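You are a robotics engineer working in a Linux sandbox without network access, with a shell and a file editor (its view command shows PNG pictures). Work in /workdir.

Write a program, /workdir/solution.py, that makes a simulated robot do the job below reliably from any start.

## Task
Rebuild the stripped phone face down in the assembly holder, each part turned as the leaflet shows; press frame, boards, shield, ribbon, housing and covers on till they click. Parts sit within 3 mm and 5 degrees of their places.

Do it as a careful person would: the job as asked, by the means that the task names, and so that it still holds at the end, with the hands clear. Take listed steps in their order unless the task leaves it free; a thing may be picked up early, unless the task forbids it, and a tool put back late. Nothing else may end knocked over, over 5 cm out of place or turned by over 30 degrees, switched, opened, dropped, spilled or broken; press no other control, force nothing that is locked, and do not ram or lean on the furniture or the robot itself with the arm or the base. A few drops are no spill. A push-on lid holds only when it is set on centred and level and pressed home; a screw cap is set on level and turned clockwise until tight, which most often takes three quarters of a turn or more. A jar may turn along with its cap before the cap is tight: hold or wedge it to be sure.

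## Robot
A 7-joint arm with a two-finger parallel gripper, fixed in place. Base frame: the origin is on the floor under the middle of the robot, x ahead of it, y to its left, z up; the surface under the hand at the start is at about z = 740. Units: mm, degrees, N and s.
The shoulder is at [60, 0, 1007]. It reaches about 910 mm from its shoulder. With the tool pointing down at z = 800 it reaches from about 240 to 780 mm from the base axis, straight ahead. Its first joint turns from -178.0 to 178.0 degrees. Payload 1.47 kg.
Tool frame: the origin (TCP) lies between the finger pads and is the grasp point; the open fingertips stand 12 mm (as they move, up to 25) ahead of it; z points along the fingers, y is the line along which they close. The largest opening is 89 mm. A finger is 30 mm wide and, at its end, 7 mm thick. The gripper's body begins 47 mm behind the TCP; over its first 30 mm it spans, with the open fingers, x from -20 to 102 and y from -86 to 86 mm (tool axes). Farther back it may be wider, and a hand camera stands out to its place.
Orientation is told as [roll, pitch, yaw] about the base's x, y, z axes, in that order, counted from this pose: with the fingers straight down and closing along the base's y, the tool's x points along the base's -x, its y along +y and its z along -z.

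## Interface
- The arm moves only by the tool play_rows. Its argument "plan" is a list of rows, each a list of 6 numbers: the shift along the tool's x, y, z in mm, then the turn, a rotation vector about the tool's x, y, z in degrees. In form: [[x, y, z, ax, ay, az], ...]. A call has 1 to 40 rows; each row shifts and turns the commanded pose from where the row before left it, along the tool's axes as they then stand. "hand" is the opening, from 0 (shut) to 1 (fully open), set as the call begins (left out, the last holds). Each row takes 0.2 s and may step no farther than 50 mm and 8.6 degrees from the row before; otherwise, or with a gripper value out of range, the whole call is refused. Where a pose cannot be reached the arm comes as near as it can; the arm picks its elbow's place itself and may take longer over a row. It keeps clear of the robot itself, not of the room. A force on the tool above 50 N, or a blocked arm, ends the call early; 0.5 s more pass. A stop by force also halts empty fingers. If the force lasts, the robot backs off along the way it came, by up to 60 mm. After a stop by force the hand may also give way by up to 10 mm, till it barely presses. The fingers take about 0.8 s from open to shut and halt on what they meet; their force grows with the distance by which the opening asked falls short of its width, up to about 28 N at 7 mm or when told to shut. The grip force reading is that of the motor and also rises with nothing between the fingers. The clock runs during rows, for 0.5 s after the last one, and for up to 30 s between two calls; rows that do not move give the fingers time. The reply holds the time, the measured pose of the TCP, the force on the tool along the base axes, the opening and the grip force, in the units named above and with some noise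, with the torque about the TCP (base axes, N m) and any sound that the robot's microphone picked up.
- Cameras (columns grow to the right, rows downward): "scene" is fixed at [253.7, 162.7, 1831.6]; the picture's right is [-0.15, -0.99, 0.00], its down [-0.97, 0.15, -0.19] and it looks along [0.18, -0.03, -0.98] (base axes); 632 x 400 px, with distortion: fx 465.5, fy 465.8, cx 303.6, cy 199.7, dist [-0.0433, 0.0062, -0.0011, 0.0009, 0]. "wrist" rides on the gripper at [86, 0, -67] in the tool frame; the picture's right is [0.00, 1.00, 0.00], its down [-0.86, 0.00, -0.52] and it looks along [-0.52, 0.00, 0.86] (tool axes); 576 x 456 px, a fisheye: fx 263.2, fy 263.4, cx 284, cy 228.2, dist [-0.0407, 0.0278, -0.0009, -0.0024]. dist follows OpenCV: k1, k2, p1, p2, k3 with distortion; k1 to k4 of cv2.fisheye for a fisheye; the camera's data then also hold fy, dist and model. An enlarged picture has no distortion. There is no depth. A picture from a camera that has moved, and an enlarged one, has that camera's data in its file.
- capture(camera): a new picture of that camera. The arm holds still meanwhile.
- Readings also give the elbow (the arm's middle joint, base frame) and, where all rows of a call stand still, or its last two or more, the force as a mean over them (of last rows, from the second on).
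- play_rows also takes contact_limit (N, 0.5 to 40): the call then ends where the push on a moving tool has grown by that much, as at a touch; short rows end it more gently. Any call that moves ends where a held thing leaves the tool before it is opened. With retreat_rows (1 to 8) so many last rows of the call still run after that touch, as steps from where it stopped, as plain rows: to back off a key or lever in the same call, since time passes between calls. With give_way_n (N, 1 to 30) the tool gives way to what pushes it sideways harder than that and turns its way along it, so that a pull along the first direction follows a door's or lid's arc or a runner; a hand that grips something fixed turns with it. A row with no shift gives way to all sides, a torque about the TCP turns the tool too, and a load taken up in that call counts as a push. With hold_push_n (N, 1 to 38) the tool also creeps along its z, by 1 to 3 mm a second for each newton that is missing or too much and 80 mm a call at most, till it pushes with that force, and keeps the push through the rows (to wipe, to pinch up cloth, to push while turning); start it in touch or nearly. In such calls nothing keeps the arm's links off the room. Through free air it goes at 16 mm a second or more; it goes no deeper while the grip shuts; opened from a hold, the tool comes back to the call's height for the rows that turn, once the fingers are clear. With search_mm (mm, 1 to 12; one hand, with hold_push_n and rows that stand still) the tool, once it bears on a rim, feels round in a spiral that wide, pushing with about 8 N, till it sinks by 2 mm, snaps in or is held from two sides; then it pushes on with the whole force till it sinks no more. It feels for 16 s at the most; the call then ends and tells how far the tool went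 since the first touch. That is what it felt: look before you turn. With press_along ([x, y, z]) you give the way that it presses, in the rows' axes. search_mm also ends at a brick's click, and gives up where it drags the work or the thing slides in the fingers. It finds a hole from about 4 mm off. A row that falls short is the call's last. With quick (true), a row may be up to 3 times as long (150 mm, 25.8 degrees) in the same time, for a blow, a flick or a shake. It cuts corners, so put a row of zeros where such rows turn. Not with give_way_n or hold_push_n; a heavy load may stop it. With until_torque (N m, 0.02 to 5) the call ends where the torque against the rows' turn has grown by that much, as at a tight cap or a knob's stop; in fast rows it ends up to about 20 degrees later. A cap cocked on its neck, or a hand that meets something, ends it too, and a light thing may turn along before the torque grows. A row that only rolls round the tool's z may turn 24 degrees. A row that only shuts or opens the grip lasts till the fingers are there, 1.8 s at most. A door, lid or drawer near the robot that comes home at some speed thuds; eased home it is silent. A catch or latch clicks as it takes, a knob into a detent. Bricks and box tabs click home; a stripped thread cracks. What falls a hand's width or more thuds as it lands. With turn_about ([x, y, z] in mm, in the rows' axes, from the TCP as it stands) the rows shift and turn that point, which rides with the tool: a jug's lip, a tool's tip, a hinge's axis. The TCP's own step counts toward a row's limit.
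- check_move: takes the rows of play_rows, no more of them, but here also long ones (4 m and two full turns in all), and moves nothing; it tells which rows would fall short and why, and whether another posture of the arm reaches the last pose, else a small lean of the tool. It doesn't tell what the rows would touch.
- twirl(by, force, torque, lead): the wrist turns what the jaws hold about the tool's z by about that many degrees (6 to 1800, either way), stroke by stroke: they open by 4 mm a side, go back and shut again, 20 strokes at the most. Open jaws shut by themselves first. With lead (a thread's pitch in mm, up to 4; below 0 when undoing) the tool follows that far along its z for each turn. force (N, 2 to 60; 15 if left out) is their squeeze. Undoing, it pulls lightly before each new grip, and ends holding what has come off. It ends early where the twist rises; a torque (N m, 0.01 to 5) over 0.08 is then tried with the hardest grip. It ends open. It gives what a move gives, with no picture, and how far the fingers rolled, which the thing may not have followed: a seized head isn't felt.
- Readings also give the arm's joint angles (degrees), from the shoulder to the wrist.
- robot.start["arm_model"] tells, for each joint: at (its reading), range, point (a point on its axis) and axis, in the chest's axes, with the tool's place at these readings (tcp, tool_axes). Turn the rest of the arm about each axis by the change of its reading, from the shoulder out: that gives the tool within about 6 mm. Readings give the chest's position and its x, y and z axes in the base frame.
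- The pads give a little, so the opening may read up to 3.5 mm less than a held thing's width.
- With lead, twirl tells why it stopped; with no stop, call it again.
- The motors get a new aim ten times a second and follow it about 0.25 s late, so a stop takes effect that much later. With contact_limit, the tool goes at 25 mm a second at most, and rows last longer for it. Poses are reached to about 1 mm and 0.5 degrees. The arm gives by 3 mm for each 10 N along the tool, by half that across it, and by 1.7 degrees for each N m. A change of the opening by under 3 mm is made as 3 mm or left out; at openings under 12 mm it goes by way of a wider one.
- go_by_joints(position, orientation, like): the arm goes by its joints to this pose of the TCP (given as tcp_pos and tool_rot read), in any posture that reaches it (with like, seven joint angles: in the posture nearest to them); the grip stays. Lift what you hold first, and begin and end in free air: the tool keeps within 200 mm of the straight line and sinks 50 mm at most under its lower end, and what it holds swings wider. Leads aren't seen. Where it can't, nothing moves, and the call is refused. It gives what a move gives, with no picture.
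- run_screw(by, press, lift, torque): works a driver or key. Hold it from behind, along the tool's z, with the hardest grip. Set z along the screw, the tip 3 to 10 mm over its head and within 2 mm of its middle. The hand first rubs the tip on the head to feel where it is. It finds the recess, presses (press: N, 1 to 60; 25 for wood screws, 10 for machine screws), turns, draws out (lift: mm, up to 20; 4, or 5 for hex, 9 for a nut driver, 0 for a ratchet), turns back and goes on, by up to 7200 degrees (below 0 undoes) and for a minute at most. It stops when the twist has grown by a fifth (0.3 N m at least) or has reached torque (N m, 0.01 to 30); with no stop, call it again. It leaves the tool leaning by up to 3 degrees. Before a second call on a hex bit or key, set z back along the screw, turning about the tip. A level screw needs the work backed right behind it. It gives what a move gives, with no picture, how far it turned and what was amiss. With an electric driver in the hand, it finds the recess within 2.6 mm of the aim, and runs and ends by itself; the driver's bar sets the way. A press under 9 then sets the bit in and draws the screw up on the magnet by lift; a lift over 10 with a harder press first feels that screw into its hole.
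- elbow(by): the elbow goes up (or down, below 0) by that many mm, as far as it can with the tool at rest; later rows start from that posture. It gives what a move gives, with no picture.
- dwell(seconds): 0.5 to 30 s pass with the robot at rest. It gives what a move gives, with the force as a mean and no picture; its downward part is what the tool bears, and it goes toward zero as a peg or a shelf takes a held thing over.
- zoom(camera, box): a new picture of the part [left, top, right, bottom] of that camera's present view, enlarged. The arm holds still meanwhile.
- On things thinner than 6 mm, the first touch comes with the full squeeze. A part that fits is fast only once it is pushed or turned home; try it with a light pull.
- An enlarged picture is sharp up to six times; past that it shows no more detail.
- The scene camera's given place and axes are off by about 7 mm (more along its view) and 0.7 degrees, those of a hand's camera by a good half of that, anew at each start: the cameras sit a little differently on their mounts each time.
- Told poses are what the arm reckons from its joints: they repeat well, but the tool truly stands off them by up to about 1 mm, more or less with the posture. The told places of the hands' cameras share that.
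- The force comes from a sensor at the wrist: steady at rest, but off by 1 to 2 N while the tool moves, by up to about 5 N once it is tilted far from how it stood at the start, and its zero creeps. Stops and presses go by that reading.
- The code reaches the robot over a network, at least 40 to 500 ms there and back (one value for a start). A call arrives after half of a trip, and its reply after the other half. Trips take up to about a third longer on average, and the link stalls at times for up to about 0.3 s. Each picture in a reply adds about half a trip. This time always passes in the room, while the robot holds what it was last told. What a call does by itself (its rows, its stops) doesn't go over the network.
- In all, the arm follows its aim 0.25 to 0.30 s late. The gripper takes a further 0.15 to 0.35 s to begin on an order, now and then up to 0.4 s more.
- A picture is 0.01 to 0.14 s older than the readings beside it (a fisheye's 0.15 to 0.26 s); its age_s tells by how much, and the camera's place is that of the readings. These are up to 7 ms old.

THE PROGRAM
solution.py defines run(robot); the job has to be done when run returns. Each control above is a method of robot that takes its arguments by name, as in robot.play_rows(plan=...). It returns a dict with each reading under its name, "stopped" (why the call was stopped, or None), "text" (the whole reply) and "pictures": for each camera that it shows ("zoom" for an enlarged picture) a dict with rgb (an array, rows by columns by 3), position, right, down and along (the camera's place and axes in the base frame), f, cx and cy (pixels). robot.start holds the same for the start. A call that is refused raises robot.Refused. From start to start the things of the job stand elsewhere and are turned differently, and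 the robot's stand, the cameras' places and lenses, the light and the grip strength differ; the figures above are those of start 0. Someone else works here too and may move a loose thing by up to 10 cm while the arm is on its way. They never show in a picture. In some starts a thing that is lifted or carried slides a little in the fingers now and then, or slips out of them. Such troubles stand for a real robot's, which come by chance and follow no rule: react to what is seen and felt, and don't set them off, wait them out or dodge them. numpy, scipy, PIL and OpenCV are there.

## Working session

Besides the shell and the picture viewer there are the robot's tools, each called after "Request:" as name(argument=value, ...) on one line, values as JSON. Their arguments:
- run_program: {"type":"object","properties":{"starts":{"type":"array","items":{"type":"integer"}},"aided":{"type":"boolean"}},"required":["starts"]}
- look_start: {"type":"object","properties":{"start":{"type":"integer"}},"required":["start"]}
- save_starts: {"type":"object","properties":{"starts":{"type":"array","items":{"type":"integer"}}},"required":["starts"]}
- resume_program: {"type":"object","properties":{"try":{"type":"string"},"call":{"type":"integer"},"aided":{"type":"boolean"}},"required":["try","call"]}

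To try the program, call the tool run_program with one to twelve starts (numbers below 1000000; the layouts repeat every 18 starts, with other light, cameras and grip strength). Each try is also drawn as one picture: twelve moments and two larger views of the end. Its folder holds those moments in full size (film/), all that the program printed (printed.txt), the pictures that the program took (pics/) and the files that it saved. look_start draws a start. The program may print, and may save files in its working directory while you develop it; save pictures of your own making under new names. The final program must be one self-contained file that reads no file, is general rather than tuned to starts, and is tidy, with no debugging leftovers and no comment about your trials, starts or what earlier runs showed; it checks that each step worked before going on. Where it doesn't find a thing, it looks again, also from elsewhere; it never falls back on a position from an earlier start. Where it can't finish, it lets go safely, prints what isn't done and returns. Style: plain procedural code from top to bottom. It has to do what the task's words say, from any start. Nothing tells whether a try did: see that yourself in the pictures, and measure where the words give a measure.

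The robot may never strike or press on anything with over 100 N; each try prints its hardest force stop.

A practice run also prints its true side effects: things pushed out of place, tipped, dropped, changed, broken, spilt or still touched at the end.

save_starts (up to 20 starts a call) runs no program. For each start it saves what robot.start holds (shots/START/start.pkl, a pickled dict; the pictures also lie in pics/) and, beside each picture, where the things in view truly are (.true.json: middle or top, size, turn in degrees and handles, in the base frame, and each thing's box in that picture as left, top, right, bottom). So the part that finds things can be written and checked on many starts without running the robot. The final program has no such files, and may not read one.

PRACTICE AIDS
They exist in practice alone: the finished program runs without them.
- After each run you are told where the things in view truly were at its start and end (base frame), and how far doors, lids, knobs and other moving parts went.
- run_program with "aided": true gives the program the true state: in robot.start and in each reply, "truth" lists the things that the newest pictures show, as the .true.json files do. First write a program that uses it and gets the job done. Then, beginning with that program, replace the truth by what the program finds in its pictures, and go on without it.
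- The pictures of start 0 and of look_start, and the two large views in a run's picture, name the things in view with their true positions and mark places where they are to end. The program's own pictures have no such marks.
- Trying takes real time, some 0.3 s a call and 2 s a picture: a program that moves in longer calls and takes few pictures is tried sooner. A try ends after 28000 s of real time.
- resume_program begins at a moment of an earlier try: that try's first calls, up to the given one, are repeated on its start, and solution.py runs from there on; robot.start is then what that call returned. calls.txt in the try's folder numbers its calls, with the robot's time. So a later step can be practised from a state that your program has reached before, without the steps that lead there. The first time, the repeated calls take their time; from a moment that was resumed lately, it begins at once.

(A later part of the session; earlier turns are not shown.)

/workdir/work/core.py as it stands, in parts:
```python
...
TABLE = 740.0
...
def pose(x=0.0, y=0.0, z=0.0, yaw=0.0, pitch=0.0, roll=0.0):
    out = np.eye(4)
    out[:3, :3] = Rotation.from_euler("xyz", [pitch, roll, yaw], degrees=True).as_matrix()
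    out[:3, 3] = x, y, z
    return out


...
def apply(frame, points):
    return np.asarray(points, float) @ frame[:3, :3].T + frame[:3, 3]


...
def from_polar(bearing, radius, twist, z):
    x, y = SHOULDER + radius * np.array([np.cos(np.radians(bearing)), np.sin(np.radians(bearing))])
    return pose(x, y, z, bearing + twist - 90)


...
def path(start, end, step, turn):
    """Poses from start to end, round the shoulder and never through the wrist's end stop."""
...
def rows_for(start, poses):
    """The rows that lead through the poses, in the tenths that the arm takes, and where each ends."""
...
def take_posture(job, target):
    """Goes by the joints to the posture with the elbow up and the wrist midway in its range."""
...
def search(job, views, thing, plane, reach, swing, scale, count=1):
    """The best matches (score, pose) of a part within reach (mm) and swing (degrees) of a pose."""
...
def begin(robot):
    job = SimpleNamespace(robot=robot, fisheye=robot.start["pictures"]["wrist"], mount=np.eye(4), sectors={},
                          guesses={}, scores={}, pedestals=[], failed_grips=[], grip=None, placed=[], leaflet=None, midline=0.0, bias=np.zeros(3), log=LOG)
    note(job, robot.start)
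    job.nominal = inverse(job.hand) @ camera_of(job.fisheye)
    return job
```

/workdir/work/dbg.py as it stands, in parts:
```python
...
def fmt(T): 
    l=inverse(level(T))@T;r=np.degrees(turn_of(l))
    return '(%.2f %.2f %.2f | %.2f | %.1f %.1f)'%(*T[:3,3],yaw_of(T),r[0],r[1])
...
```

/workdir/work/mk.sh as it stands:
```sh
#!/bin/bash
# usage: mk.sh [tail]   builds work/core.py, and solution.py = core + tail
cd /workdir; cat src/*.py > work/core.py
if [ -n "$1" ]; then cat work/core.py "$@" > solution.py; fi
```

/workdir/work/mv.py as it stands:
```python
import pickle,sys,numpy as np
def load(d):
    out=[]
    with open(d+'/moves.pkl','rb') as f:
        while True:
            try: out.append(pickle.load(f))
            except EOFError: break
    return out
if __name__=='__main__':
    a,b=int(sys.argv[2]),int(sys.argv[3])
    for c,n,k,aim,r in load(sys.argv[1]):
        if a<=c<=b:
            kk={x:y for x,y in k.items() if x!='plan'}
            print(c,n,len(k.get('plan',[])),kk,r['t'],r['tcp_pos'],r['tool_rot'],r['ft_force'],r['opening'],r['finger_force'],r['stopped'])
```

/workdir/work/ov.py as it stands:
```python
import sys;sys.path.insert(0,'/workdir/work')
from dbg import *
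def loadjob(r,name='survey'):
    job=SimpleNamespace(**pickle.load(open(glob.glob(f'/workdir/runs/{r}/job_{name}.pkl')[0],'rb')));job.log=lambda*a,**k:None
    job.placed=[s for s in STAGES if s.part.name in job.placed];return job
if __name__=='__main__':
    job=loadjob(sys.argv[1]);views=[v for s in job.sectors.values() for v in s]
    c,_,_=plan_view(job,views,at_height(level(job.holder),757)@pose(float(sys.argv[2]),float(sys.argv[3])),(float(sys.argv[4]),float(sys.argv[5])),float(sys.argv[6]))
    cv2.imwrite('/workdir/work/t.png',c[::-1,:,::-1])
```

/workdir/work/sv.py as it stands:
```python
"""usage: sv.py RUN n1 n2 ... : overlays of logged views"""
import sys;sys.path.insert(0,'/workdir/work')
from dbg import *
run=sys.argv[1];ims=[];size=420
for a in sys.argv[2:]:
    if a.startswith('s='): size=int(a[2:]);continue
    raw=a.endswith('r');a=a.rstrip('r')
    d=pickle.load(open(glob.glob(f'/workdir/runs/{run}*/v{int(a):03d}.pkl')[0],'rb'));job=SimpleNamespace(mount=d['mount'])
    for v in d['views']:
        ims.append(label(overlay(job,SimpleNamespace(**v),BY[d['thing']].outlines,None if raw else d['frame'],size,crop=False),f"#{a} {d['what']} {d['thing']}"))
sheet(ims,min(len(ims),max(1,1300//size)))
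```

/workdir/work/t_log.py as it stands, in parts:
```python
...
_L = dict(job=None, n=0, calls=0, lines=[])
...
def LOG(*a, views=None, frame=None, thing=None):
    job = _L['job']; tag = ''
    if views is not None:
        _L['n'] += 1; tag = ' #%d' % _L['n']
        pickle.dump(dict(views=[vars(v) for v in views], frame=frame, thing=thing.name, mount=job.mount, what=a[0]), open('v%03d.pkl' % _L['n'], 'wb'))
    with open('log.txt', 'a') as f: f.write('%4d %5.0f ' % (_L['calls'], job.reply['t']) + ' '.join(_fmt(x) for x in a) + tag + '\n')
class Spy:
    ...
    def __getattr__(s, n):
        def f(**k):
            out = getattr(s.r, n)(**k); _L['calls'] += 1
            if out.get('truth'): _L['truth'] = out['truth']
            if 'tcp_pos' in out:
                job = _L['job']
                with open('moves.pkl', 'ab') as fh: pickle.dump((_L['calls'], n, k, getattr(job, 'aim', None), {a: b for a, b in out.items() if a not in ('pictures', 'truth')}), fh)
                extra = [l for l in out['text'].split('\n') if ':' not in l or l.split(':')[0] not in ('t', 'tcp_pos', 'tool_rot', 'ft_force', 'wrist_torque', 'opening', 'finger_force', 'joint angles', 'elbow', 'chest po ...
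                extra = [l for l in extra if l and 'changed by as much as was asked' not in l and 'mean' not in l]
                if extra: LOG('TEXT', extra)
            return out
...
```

```bash
cd /workdir; sed -i "s/and 'mean' not in l\]/and 'mean' not in l and 'stops so far' not in l and 'heard: snap' != l]/" work/t_log.py; cat > work/sm.py <<'E'
"""compact summary of runs: only what is out of the ordinary"""
import sys,glob,re
for d in sorted(sum((glob.glob('/workdir/runs/'+a+'*') if '_' not in a else glob.glob('/workdir/runs/'+a) for a in sys.argv[1:]),[])):
    L=[l for l in open(d+'/log.txt').read().split('\n') if l and not re.search(r"TEXT \['(stops so far[^']*|heard: snap)'(, 'heard: snap')?\]",l)]
    snaps=[l for l in L if ' SNAP ' in l and 'survey' not in l and 'strays' not in l]
    print('==',d.split('/')[-1],len(snaps),'parts', L[-1][:11]);n=0
    for l in L:
        m=re.search(r' placed ([a-z ]+) (\d) \((\S+) (\S+) (\S+) \| (\S+) \| (\S+) (\S+)\)',l)
        if m:
            x,y,z,yaw,p,r=map(float,m.groups()[2:]);pr=m.group(1) in('frame','large board','small board','shield','ribbon','housing','back plate','lens cover')
            odd=max(abs(x),abs(y))>.9 or abs(yaw)>2.5 or max(abs(p),abs(r))>2 or z>(2.3 if pr else .9) or int(m.group(2))>1+pr
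        else: odd=re.search(r'FAIL|LOST|SLID|NOPICK|drag|touched|press \d+ False|aside|stray |side\?|face |TEXT|NOTE',l) and not re.search(r'press 26 False',l)
        if odd:
            n+=1
            if n<=int(__import__('os').environ.get('N',22)): print(re.sub(r'stopped in row.*as much as was asked.*','touch',l)[:175 if 'FAIL' in l else 135] if 'FAIL' not in l else l[:16]+l[-110:])
E
python3 work/sm.py 029_start16 029_start12; grep -E "selfie|drag|grip |NOPICK" runs/029_start1/log.txt | awk '$1>305 && $1<350' | cut -c1-130; grep "guesses selfie" runs/029_start16/log.txt | head -3
```

```text
== 029_start12 16 parts  597  1158 
 273   550 FAIL t.name} lies where it can't be gripped") <run_path>.Trouble: the selfie camera lies where it can't be gripped 
 294   589 placed vibration motor 1 (-0.71 0.08 0.51 | -0.23 | 6.0 18.8) TRUE tilt 19 z [761.0, 769.0] yaw 0.1
 296   593 touched 1.32
 297   598 dragged 0.52 [-1.2, -0.2, 3.5]
 302   608 placed vibration motor 2 (-0.37 0.09 -0.03 | 0.49 | -0.2 -0.0) TRUE tilt 0 z [761.0, 766.0] yaw 0.1
 313   629 SLID loudspeaker (-0.00 0.02 -2.13 | 0.06 | -0.1 -0.0)
== 029_start16 13 parts  929  2462 
  53   126 side? 0.82 (485.72 -71.14 748.00 | -167.86 | 0.0 0.0)
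  59   172 face 0.04 (485.08 -71.34 747.83 | -176.19 | 0.0 0.0) #4
  61   181 face 0.61 (485.08 -71.34 747.83 | 3.81 | 0.0 0.0) #5
  63   187 NOPICK 3.44 touch
  79   209 side? 0.82 (485.39 -71.28 748.00 | -174.71 | 0.0 0.0)
  85   255 face 0.04 (485.01 -71.20 747.99 | -176.07 | 0.0 0.0) #7
  87   263 face 0.68 (485.01 -71.20 747.99 | 3.93 | 0.0 0.0) #8
  89   270 NOPICK 3.28 touch
 105   291 side? 0.86 (485.45 -70.87 748.00 | -174.86 | 0.0 0.0)
 111   337 face 0.04 (485.69 -71.81 749.21 | -176.29 | 0.0 0.0) #10
 113   345 face 0.49 (485.69 -71.81 749.21 | 3.71 | 0.0 0.0) #11
 115   357 NOPICK 2.06 touch
 131   377 side? 0.82 (485.46 -71.46 748.00 | -169.86 | 0.0 0.0)
 137   422 face 0.04 (485.14 -71.31 748.00 | -176.10 | 0.0 0.0) #13
 139   431 face 0.70 (485.14 -71.31 748.00 | 3.90 | 0.0 0.0) #14
 141   437 NOPICK 3.16 touch
 142   439 FAIL 4, in locate     raise Trouble(f"the {name} wasn't found") <run_path>.Trouble: the selfie camera wasn't found 
 252   719 placed large board 1 (-0.04 0.49 1.32 | -0.01 | -2.3 -0.3) TRUE tilt 0 z [765.0, 767.0] yaw -0.2
 294   821 placed small board 2 (-0.11 1.14 1.28 | -0.41 | 0.8 -1.3) TRUE tilt 0 z [763.0, 768.0] yaw -1.2
 296   827 touched 1.35
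 297   828 dragged 1.35 [2.6, 0.3, 2.2]
 302   840 placed small board 3 (-0.26 0.93 0.85 | -0.73 | 0.0 -0.0) TRUE tilt 0 z [763.0, 768.0] yaw -1.2
 306   670 NOPICK -0.18 stopped in row 8: the force on the tool changed by as much as was asked; the commanded pose now lies on th
 309   676 spot selfie camera 0.74 (365.45 -25.25 755.51 | -84.79 | 0.0 0.0)
 311   680 spot selfie camera 0.90 (365.78 -25.22 755.51 | -84.21 | 0.0 0.0)
 311   680 sight selfie camera 0.95 (365.53 -25.18 755.45 | -84.64 | -0.1 0.0) 0.95 (365.53 -25.18 755.44 | -84.62 | -0.8 0.0) #49
 311   680 grip (0.00 -14.00 -5.01 | 0.00 | 0.0 0.0) True 5.95 73.37
 315   688 held selfie camera 0.86 0.86 (0.24 14.12 -20.40 | -0.00 | -1.1 0.3) #50
 318   692 held selfie camera 1.00 1.00 (0.25 14.12 -20.43 | -0.05 | 0.9 0.3) #51
 327   706 spot selfie camera 0.90 (509.44 -24.44 766.92 | -89.91 | 0.0 0.0)
 329   710 spot selfie camera 0.82 (509.83 -24.33 766.92 | -88.56 | 0.0 0.0)
 329   710 sight selfie camera 0.93 (509.44 -24.23 766.55 | -89.78 | -0.1 -0.1) 0.93 (509.44 -24.23 766.55 | -89.65 | -0.3 -0.4) #
 329   710 placed selfie camera 4 (-0.21 -0.34 -0.37 | 0.13 | -0.1 -0.1) TRUE tilt 0 z [761.0, 766.0] yaw -0.1
 329   710 SNAP selfie camera
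 333   719 grip (0.00 0.00 -6.50 | 0.00 | 0.0 0.0) True 5.12 5.12
  30    60 guesses selfie camera [(0.22, 498.0, -49.0, -150), (0.15, 521.0, -94.0, -94), (0.12, 521.0, -110.0, -94), (0.12, 579.0, -111.0, -94)]
  53   126 guesses selfie camera [(0.18, 500.0, -45.0, -71), (0.18, 501.0, 94.0, -84), (0.15, 521.0, -93.0, -93), (0.12, 588.0, -82.0, -93)]
  79   209 guesses selfie camera [(0.21, 500.0, 86.0, -132), (0.18, 500.0, -43.0, -76), (0.14, 522.0, -93.0, -87), (0.14, 574.0, 12.0, -87)]
```

```bash
cd /workdir; grep -E " grip |NOPICK" runs/029_start16/log.txt | head -8 | cut -c1-90; N=60 python3 work/sm.py 029_start16 | tail -n +24 | grep -vE "side\?|face " | head -30; python3 work/mv.py runs/029_start16 62 63 | cut -c1-150; python3 work/sv.py 029_start16 s=420 3 5r; cat work/st2.txt | wc -l
```

```text
  61   181 grip (0.00 4.00 -6.50 | 0.00 | 0.0 0.0) False 12.77 37.78
  63   187 NOPICK 3.44 stopped in row 7: the force on the tool changed by as much as was a
  87   263 grip (0.00 -8.00 -6.50 | 0.00 | 0.0 0.0) True 0.40 39.93
  89   270 NOPICK 3.28 stopped in row 8: the force on the tool changed by as much as was a
 113   345 grip (0.00 4.00 -6.50 | 180.00 | 0.0 0.0) False 12.77 41.84
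 115   357 NOPICK 2.06 stopped in row 8: the force on the tool changed by as much as was a
 139   431 grip (0.00 -2.00 -6.50 | 0.00 | 0.0 0.0) False 12.78 47.58
 141   437 NOPICK 3.16 stopped in row 7: the force on the tool changed by as much as was a
 328   894 placed gold camera 1 (0.83 0.61 1.48 | -2.04 | 0.3 10.9) TRUE tilt 13 z [761.0, 769.0] yaw -3.0
 330   901 touched -0.12
 331   906 dragged -0.22 [0.4, -1.0, 2.9]
 336   917 placed gold camera 2 (0.20 -0.03 1.63 | 1.22 | 0.3 6.3) TRUE tilt 13 z [761.0, 769.0] yaw -2.0
 338   923 touched -0.17
 339   928 dragged -0.67 [-0.8, -1.1, 3.3]
 344   940 placed gold camera 3 (0.29 -0.54 1.21 | -1.84 | -0.2 11.5) TRUE tilt 13 z [761.0, 769.0] yaw -3.0
 346   946 touched 0.55
 347   950 dragged 0.25 [0.3, -0.8, 2.5]
 352   962 placed gold camera 4 (0.48 -0.22 1.24 | -1.45 | -0.3 13.6) TRUE tilt 13 z [761.0, 769.0] yaw -1.0
 354   968 touched 0.21
 355   973 dragged 0.01 [-0.3, -0.6, 2.5]
 360   985 placed gold camera 5 (-0.67 -0.58 2.10 | 0.24 | 0.2 4.6) TRUE tilt 3 z [763.0, 769.0] yaw -0.0
 362   991 touched -0.44
 363   996 dragged -0.94 [-0.8, -1.3, 4.0]
 368  1007 placed gold camera 6 (0.27 -0.18 1.28 | -0.07 | -0.3 14.5) TRUE tilt 14 z [761.0, 769.0] yaw -0.0
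 370  1013 touched 0.48
 371  1018 dragged 0.08 [-0.2, -0.6, 2.6]
 376  1030 placed gold camera 7 (-0.11 -1.02 1.86 | 0.18 | -0.3 5.2) TRUE tilt 4 z [763.0, 769.0] yaw -0.0
 378  1036 touched -0.30
 379  1041 dragged -0.60 [-1.0, -0.5, 4.8]
 380  1043 FAIL ll     raise Trouble(f"the {name} couldn't be seated") <run_path>.Trouble: the gold camera couldn't be seated 
 403  1090 placed large camera 1 (0.96 -0.13 1.45 | 0.27 | 0.7 10.2) TRUE tilt 10 z [761.0, 769.0] yaw 0.3
 405  1096 touched 0.02
 406  1101 dragged -0.18 [-0.5, -1.3, 3.0]
 411  1113 placed large camera 2 (-0.29 -0.63 1.35 | 1.09 | 0.3 8.6) TRUE tilt 10 z [761.0, 769.0] yaw 0.3
 413  1119 touched 0.33
 414  1124 dragged -0.17 [-0.1, -1.5, 2.7]
 419  1136 placed large camera 3 (-0.49 -0.51 1.22 | 0.77 | -0.3 8.8) TRUE tilt 10 z [761.0, 769.0] yaw 0.3
 421  1142 touched 0.45
62 play_rows 9 {'hand': 0.16853932584269662} 184.8 [484.2, -68.2, 781.5] [0.1, 0.0, -86.4] [-0.2, -0.1, 0.4] 14.8 0.1 None
63 play_rows 8 {'contact_limit': 2.0} 187.3 [484.5, -68.0, 770.2] [0.0, 0.0, -86.4] [0.1, 0.1, 0.5] 14.8 0.0 stopped in row 7: the force on the tool c
18
```

View /workdir/work/t.png

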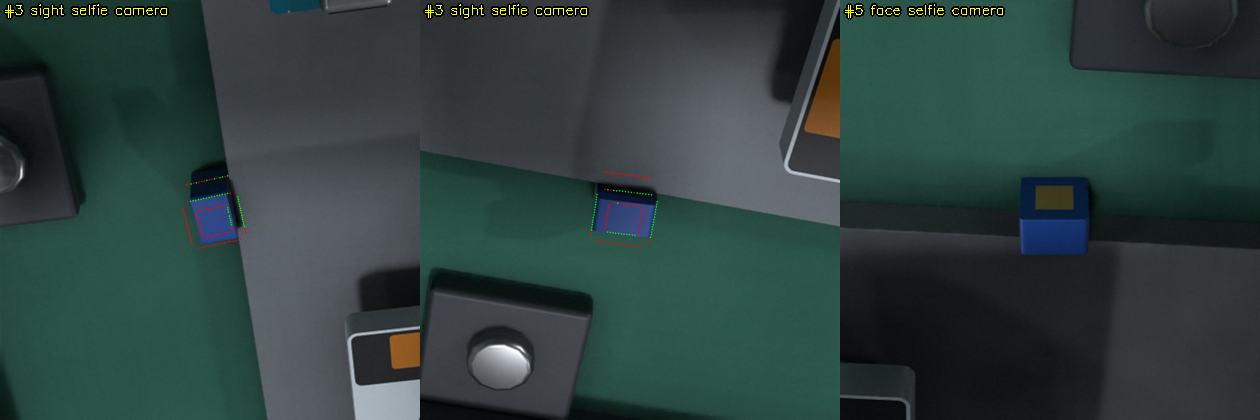

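```bash
cd /workdir; grep -E "calib|felt|bias" runs/029_start16/log.txt | cut -c1-200;  awk '$1>=205 && $1<=403' runs/029_start16/log.txt | grep -E " held | base | down |placed (frame|small|large b)|placed.* 1 |settle|press" | cut -c1-125 | head -44
```

```text
  26    48 bias [ 0.56  0.84 -0.28] (-0.25 86.71 67.70 | 0.14 | 148.8 0.0) [array([ 0.1 , -0.1 , -0.02]), array([ 0.04,  0.02, -0.24]), array([-0.08,  0.1 ,  0.13]), array([0.05, 0.04, 0.03]), array([
  26    48 calib 0.09 (2.19 3.01 3.44 | 0.21 | 0.1 -0.6) (497.88 26.03 750.00 | -89.86 | 0.1 -0.0) #1
  30    60 felt -0.37 (2.19 2.82 3.75 | 0.21 | 0.1 -0.6) (497.88 26.03 749.63 | -89.86 | 0.1 -0.0)
 210   619 settle 7 [ 0.31  0.01  0.02 -0.03]
 211   622 down False (-0.39 -0.23 4.38 | 0.03 | -0.2 0.6) [0.0, -0.4, -0.5]
 217   636 placed frame 1 (-0.26 -0.01 1.30 | 0.04 | -0.1 -0.1) TRUE tilt 0 z [761.0, 767.0] yaw -0.1
 220   647 press 26 True -3.95 [-9.5, 0.4, 25.5]
 225   659 placed frame 2 (-0.09 0.15 0.14 | 0.08 | -0.1 -0.1) TRUE tilt 0 z [760.0, 765.0] yaw -0.1
 232   680 settle 1 [ 0.15 -0.09 -0.1   0.01]
 234   682 held large board 1.00 1.00 (0.18 -6.88 -17.85 | 0.07 | -0.2 1.0) #29
 237   688 held large board 1.00 1.00 (0.17 -6.86 -17.83 | 0.13 | -0.2 0.9) #30
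 238   688 base frame 0.90 (-0.13 -0.19 0.01 | 0.01 | 0.0 0.0) #31
 245   703 settle 6 [ 0.08  0.03 -0.2   0.02]
 246   705 down False (-0.17 -0.05 7.18 | -0.02 | -0.2 0.9) [0.2, -0.6, -0.2]
 252   719 placed large board 1 (-0.04 0.49 1.32 | -0.01 | -2.3 -0.3) TRUE tilt 0 z [765.0, 767.0] yaw -0.2
 255   728 press 26 True 0.41 [-9.3, 0.0, 25.7]
 260   740 placed large board 2 (0.08 0.03 0.56 | -0.08 | 0.0 0.3) TRUE tilt 0 z [763.0, 766.0] yaw -0.2
 266   758 settle 0 [-0.2   0.31  0.05  0.02]
 268   761 held small board 0.86 0.86 (0.17 -0.35 -18.75 | 0.30 | -0.6 -0.9) #35
 271   767 held small board 0.86 0.86 (0.17 -0.34 -18.71 | 0.40 | -0.5 -1.0) #36
 272   767 base frame 0.93 (-0.26 -0.28 -0.01 | 0.06 | 0.0 0.0) #37
 279   782 settle 6 [ 0.1  -0.07 -0.28 -0.19]
 280   783 down False (0.03 0.20 6.61 | 0.19 | -0.3 -1.0) [-0.2, -0.5, 0.2]
 286   798 placed small board 1 (0.01 0.35 1.82 | -0.35 | 0.1 -0.1) TRUE tilt 0 z [765.0, 769.0] yaw -0.2
 289   808 press 26 True 1.83 [-9.8, 0.0, 28.6]
 294   821 placed small board 2 (-0.11 1.14 1.28 | -0.41 | 0.8 -1.3) TRUE tilt 0 z [763.0, 768.0] yaw -1.2
 302   840 placed small board 3 (-0.26 0.93 0.85 | -0.73 | 0.0 -0.0) TRUE tilt 0 z [763.0, 768.0] yaw -1.2
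 308   857 settle 0 [-0.32  0.24 -0.15  0.1 ]
 310   859 held gold camera 0.86 0.86 (0.29 -7.59 -18.96 | 0.11 | -0.5 1.9) #42
 313   865 held gold camera 0.88 0.88 (0.28 -7.59 -18.94 | 0.14 | -0.2 1.8) #43
 314   865 base frame 0.74 (-0.61 0.81 0.01 | -0.18 | -0.0 0.0) #44
 321   880 settle 6 [-0.11  0.17 -0.34 -0.01]
 322   881 down False (-0.14 0.21 5.02 | -0.09 | -0.2 1.9) [0.0, -0.3, -0.1]
 328   894 placed gold camera 1 (0.83 0.61 1.48 | -2.04 | 0.3 10.9) TRUE tilt 13 z [761.0, 769.0] yaw -3.0
 387  1060 settle 1 [-0.17  0.07 -0.09  0.01]
 389  1063 held large camera 0.90 0.90 (0.18 5.18 -18.68 | -0.01 | 0.4 0.3) #53
 392  1069 held large camera 0.96 0.96 (0.21 5.27 -18.56 | -0.01 | 0.5 0.3) #54
 393  1069 base frame 0.60 (-0.16 -0.30 -0.01 | -0.35 | -0.0 -0.0) #55
 396  1076 settle 2 [ 0.13  0.06 -0.18  0.19]
 397  1077 down False (0.16 0.07 6.34 | -0.19 | 0.8 0.3) [-0.6, -0.7, -0.6]
 403  1090 placed large camera 1 (0.96 -0.13 1.45 | 0.27 | 0.7 10.2) TRUE tilt 10 z [761.0, 769.0] yaw 0.3
```

```bash
cd /workdir; python3 work/sv.py 029_start16 s=620 44 55
```

```text
(no output)
```

View /workdir/work/t.png

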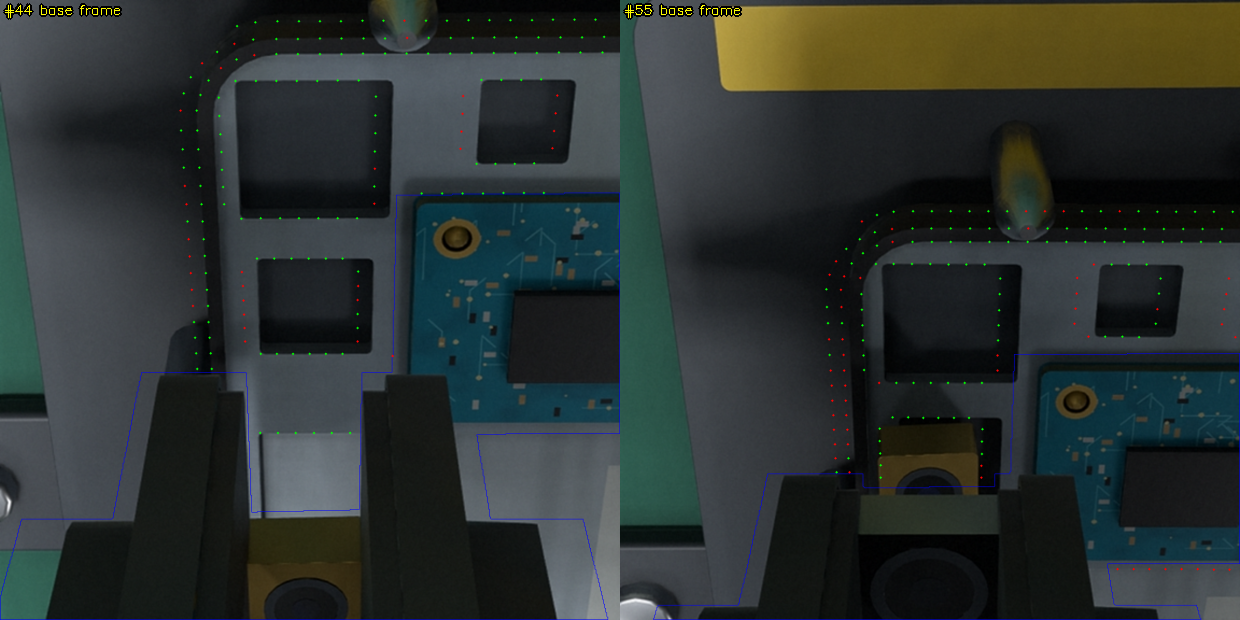

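```bash
cd /workdir; grep -E "selfie" runs/029_start12/log.txt | cut -c1-170; grep -E "leaflet" runs/029_start12/log.txt runs/025_start12/log.txt| cut -c1-170; python3 - <<'E'
import sys;sys.path.insert(0,'/workdir/work')
from ov import *
for r in ('029_start12','025_start12'):
    job=loadjob(r);print(fmt(job.holder),fmt(job.guesses['selfie camera'][0]))
E
python3 work/mv.py runs/029_start12 266 274 | cut -c1-130
```

```text
  35    52 guesses selfie camera [(0.77, 669.0, 377.0, -86), (0.2, 591.0, 320.0, -52), (0.18, 491.0, 418.0, -43), (0.14, 615.0, 276.0, -52)]
 247   488 spot selfie camera 0.74 (674.58 387.37 758.00 | -86.13 | 0.0 0.0)
 249   492 spot selfie camera 0.00 (663.02 388.58 758.00 | -93.27 | 0.0 0.0)
 269   508 guesses selfie camera [(0.78, 746.0, 318.0, -95), (0.15, 594.0, 315.0, -39), (0.15, 521.0, 303.0, -40), (0.15, 507.0, 320.0, -39)]
 271   546 spot selfie camera 0.83 (754.10 324.71 758.00 | -1.25 | 0.0 0.0)
 273   550 spot selfie camera 0.68 (746.92 331.14 758.00 | 1.25 | 0.0 0.0)
 273   550 sight selfie camera 1.00 (750.80 325.71 745.28 | 0.36 | 0.0 -0.0) 1.00 (750.80 325.71 745.29 | 0.39 | 0.2 -0.2) #40
 273   550 FAIL ^^^^^^^^^^^^^^^^^^   File "solution.py", line 1246, in shift     return drag_clear(job, stage, level(frame))   File "solution.py", line 1157, in drag_clea
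 539  1046 guesses selfie camera [(0.77, 746.0, 318.0, -95), (0.2, 589.0, 323.0, -52), (0.15, 498.0, 414.0, -52), (0.13, 435.0, 473.0, -40)]
 561  1079 guesses selfie camera [(0.8, 746.0, 320.0, -89), (0.19, 497.0, 415.0, -57), (0.18, 593.0, 316.0, -44), (0.14, 464.0, 503.0, -46)]
runs/029_start12/log.txt:  35    52 leaflet 0.93 (691.58 436.87 740.00 | -51.69 | 60.0 0.0)
runs/025_start12/log.txt:  35    51 leaflet 0.92 (691.28 437.42 740.00 | -51.52 | 60.0 0.0)
(546.86 368.40 749.60 | -45.19 | 0.0 -0.0) (669.07 376.90 758.00 | -86.13 | 0.0 0.0)
(546.76 368.53 749.78 | -45.02 | 0.0 0.0) (669.27 377.77 756.00 | -86.13 | 0.0 0.0)
270 play_rows 31 {'hand': 1.0} 545.9 [698.6, 297.2, 823.1] [0.0, 0.0, -164.8] [-0.5, 0.0, -0.4] 88.9 0.1 None
272 play_rows 16 {'hand': 1.0} 550.0 [697.7, 299.6, 808.4] [0.1, 0.1, -95.0] [-0.2, 0.0, 0.0] 88.9 0.0 None
274 play_rows 15 {'hand': 1.0} 554.4 [435.3, 475.0, 821.9] [0.1, 0.0, -65.0] [-0.2, -0.1, -0.3] 88.9 0.1 None
```

```bash
cd /workdir; awk '$1>=500' runs/029_start12/log.txt | grep -E "lens cover|back plate" | cut -c1-150 | head -14; cat > work/t_reach.py <<'E'
def run(robot):
    job = _L['job'] = begin(Spy(robot))
    take_posture(job, from_polar(20, 480, 0, TABLE + 330))
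    def ok(start, target):
        rows, _ = rows_for(start, path(start, target, 45, 8))
        return robot.check_move(plan=rows)['text']
    for lean in (0, 15, 25, 35, 45):
        for twist in (0, 45):
            out = []
            for r in (720, 735, 750, 770, 790, 810, 830, 850):
                h = from_polar(20, r, twist, TABLE) @ pose(pitch=lean) @ pose(0, 15 * (lean > 0), 25)
                t = ok(job.aim, h)
                w = apply(h, (0, 0, 190))
                out.append('%d:%s' % (np.hypot(w[0] - 60, w[1]), 'X' if 'short' in t and 'no row' not in t.lower() and 'none' not in t.lower() else 'ok'))
            LOG('far', lean, twist, out)
    LOG(t)
    for bearing in (0, 40):
        for r in (170, 185, 200, 215, 230):
            out = []
            for twist in (-140, -90, -45, 0, 45, 90, 140):
                t = ok(job.aim, from_polar(bearing, r, twist, TABLE + 25))
                out.append('X' if 'short' in t and 'no row' not in t.lower() and 'none' not in t.lower() else 'ok')
            LOG('near', bearing, r, out)
    LOG(t)
E
work/mk.sh work/t_log.py work/t_reach.py
```

```text
 507  1003 spot back plate 0.73 (547.17 369.09 770.46 | -45.08 | 0.0 0.0)
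 509  1007 spot back plate 0.65 (546.18 368.74 770.46 | -45.35 | 0.0 0.0)
 509  1007 sight back plate 0.54 (546.67 368.35 771.65 | -45.18 | -0.1 0.4) 0.59 (546.62 368.33 771.68 | -45.15 | -0.2 0.2) #84
 509  1007 placed back plate 1 (0.02 -0.29 1.22 | 0.08 | -0.1 0.3) TRUE tilt 0 z [771.0, 772.0] yaw 0.2
 515  1021 spot back plate 0.73 (547.07 367.86 771.68 | -45.44 | 0.0 0.0)
 517  1026 spot back plate 0.67 (546.84 368.75 771.68 | -45.49 | 0.0 0.0)
 517  1026 sight back plate 0.79 (546.92 368.62 770.72 | -45.33 | -0.1 0.1) 0.79 (546.92 368.62 770.72 | -45.33 | -0.1 0.1) #85
 517  1026 placed back plate 2 (0.03 0.13 0.26 | -0.10 | -0.0 0.1) TRUE tilt 0 z [769.0, 771.0] yaw 0.2
 517  1026 SNAP back plate
 519  1030 spot lens cover 0.05 (438.02 144.27 755.20 | -155.40 | 0.0 0.0)
 539  1046 guesses lens cover [(0.17, 432.0, 130.0, -129), (0.14, 785.0, 43.0, -156), (0.14, 116.0, 416.0, -88), (0.14, 445.0, 118.0, -138)]
 541  1063 spot lens cover 0.05 (446.45 138.30 755.20 | -135.18 | 0.0 0.0)
 561  1079 guesses lens cover [(0.66, 391.0, 395.0, -45), (0.18, 405.0, 407.0, -54), (0.14, 80.0, 424.0, -86), (0.13, 785.0, 40.0, -155)]
 563  1094 spot lens cover 0.83 (391.71 394.32 755.20 | -42.48 | 0.0 0.0)
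```

Request:
run_program(starts=[12], aided=true)

```text
start 12: the program ran to its end; ended at 18 s after 151 calls; force stops 0; side effects: none; picture: runs/030_start12/film.png
truly, at the start (base frame, mm): copper backed screen middle [385.0, 610.0, 754.0], turned -10.0 degrees; large camera module middle [491.0, 537.0, 756.0], turned -43.0 degrees; gold camera module middle [523.0, 508.0, 756.0], turned -43.0 degrees; red ear speaker middle [495.0, 477.0, 755.0], turned -43.0 degrees; black loudspeaker middle [406.0, 445.0, 756.0], turned -43.0 degrees; yellow headphone jack middle [466.0, 446.0, 756.0], turned -43.0 degrees; white pouch battery middle [563.0, 206.0, 755.0], turned -51.0 degrees; pocketed middle frame middle [287.0, 626.0, 756.0], turned -10.0 degrees; large teal circuit board middle [661.0, 309.0, 754.0], turned -51.0 degrees; small teal port board middle [622.0, 278.0, 755.0], turned -51.0 degrees; silver shield can middle [438.0, 415.0, 754.0], turned -43.0 degrees; orange ribbon link middle [672.0, 261.0, 753.0], turned -51.0 degrees; black inner housing middle [689.0, 118.0, 752.0], turned -65.0 degrees; steel blue back plate middle [730.0, 27.0, 754.0], turned -65.0 degrees; twin lens cover middle [391.0, 396.0, 755.0], turned -43.0 degrees; circuit rest middle [610.0, 245.0, 746.0], turned -51.0 degrees
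truly, at the end (base frame, mm): copper backed screen middle [385.0, 610.0, 754.0], turned -10.0 degrees; large camera module middle [491.0, 537.0, 756.0], turned -43.0 degrees; gold camera module middle [523.0, 508.0, 756.0], turned -43.0 degrees; blue selfie camera middle [672.0, 381.0, 743.0], turned 1.0 degrees; red ear speaker middle [495.0, 477.0, 755.0], turned -43.0 degrees; round vibration motor middle [434.0, 476.0, 755.0], turned -43.0 degrees; black loudspeaker middle [406.0, 445.0, 756.0], turned -43.0 degrees; yellow headphone jack middle [466.0, 446.0, 756.0], turned -43.0 degrees; white pouch battery middle [563.0, 206.0, 755.0], turned -51.0 degrees; pocketed middle frame middle [287.0, 626.0, 756.0], turned -10.0 degrees; large teal circuit board middle [661.0, 309.0, 754.0], turned -51.0 degrees; small teal port board middle [622.0, 278.0, 755.0], turned -51.0 degrees; silver shield can middle [438.0, 415.0, 754.0], turned -43.0 degrees; orange ribbon link middle [672.0, 261.0, 753.0], turned -51.0 degrees; black inner housing middle [689.0, 118.0, 752.0], turned -65.0 degrees; steel blue back plate middle [730.0, 27.0, 754.0], turned -65.0 degrees
```

```bash
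cd /workdir; cut -c12-330 runs/030_start12/log.txt | tr -d "',"
```

```text
far 0 0 [720:ok 735:X 750:X 770:X 790:X 810:X 830:X 850:X]
far 0 45 [720:ok 735:X 750:X 770:X 790:X 810:X 830:X 850:X]
far 15 0 [678:ok 693:ok 708:ok 728:ok 748:X 768:X 788:X 808:X]
far 15 45 [691:ok 706:ok 721:ok 741:X 761:X 781:X 801:X 821:X]
far 25 0 [642:ok 657:ok 672:ok 692:ok 712:ok 732:ok 752:X 772:X]
far 25 45 [667:ok 682:ok 697:ok 717:ok 737:ok 757:X 777:X 797:X]
far 35 0 [608:ok 623:ok 638:ok 658:ok 678:ok 698:ok 718:ok 738:ok]
far 35 45 [646:ok 661:ok 676:ok 695:ok 715:ok 735:ok 755:X 775:X]
far 45 0 [578:ok 593:ok 608:ok 628:ok 648:ok 668:ok 688:ok 708:ok]
far 45 45 [628:ok 642:ok 657:ok 677:ok 697:ok 717:ok 736:ok 756:X]
would fall short: row 14 15 (row 14: the arm is stretched; short by 12.0 mm and 2.0 degrees; no clear posture reaches the last pose from here)
near 0 170 [X X X X X X X]
near 0 185 [X X X X ok ok ok]
near 0 200 [ok ok ok ok ok ok ok]
near 0 215 [ok ok ok ok ok ok ok]
near 0 230 [ok ok ok ok ok ok ok]
near 40 170 [X X X X X X X]
near 40 185 [X X X X X ok ok]
near 40 200 [ok ok ok ok ok ok ok]
near 40 215 [ok ok ok ok ok ok ok]
near 40 230 [ok ok ok ok ok ok ok]
every row is in reach
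```

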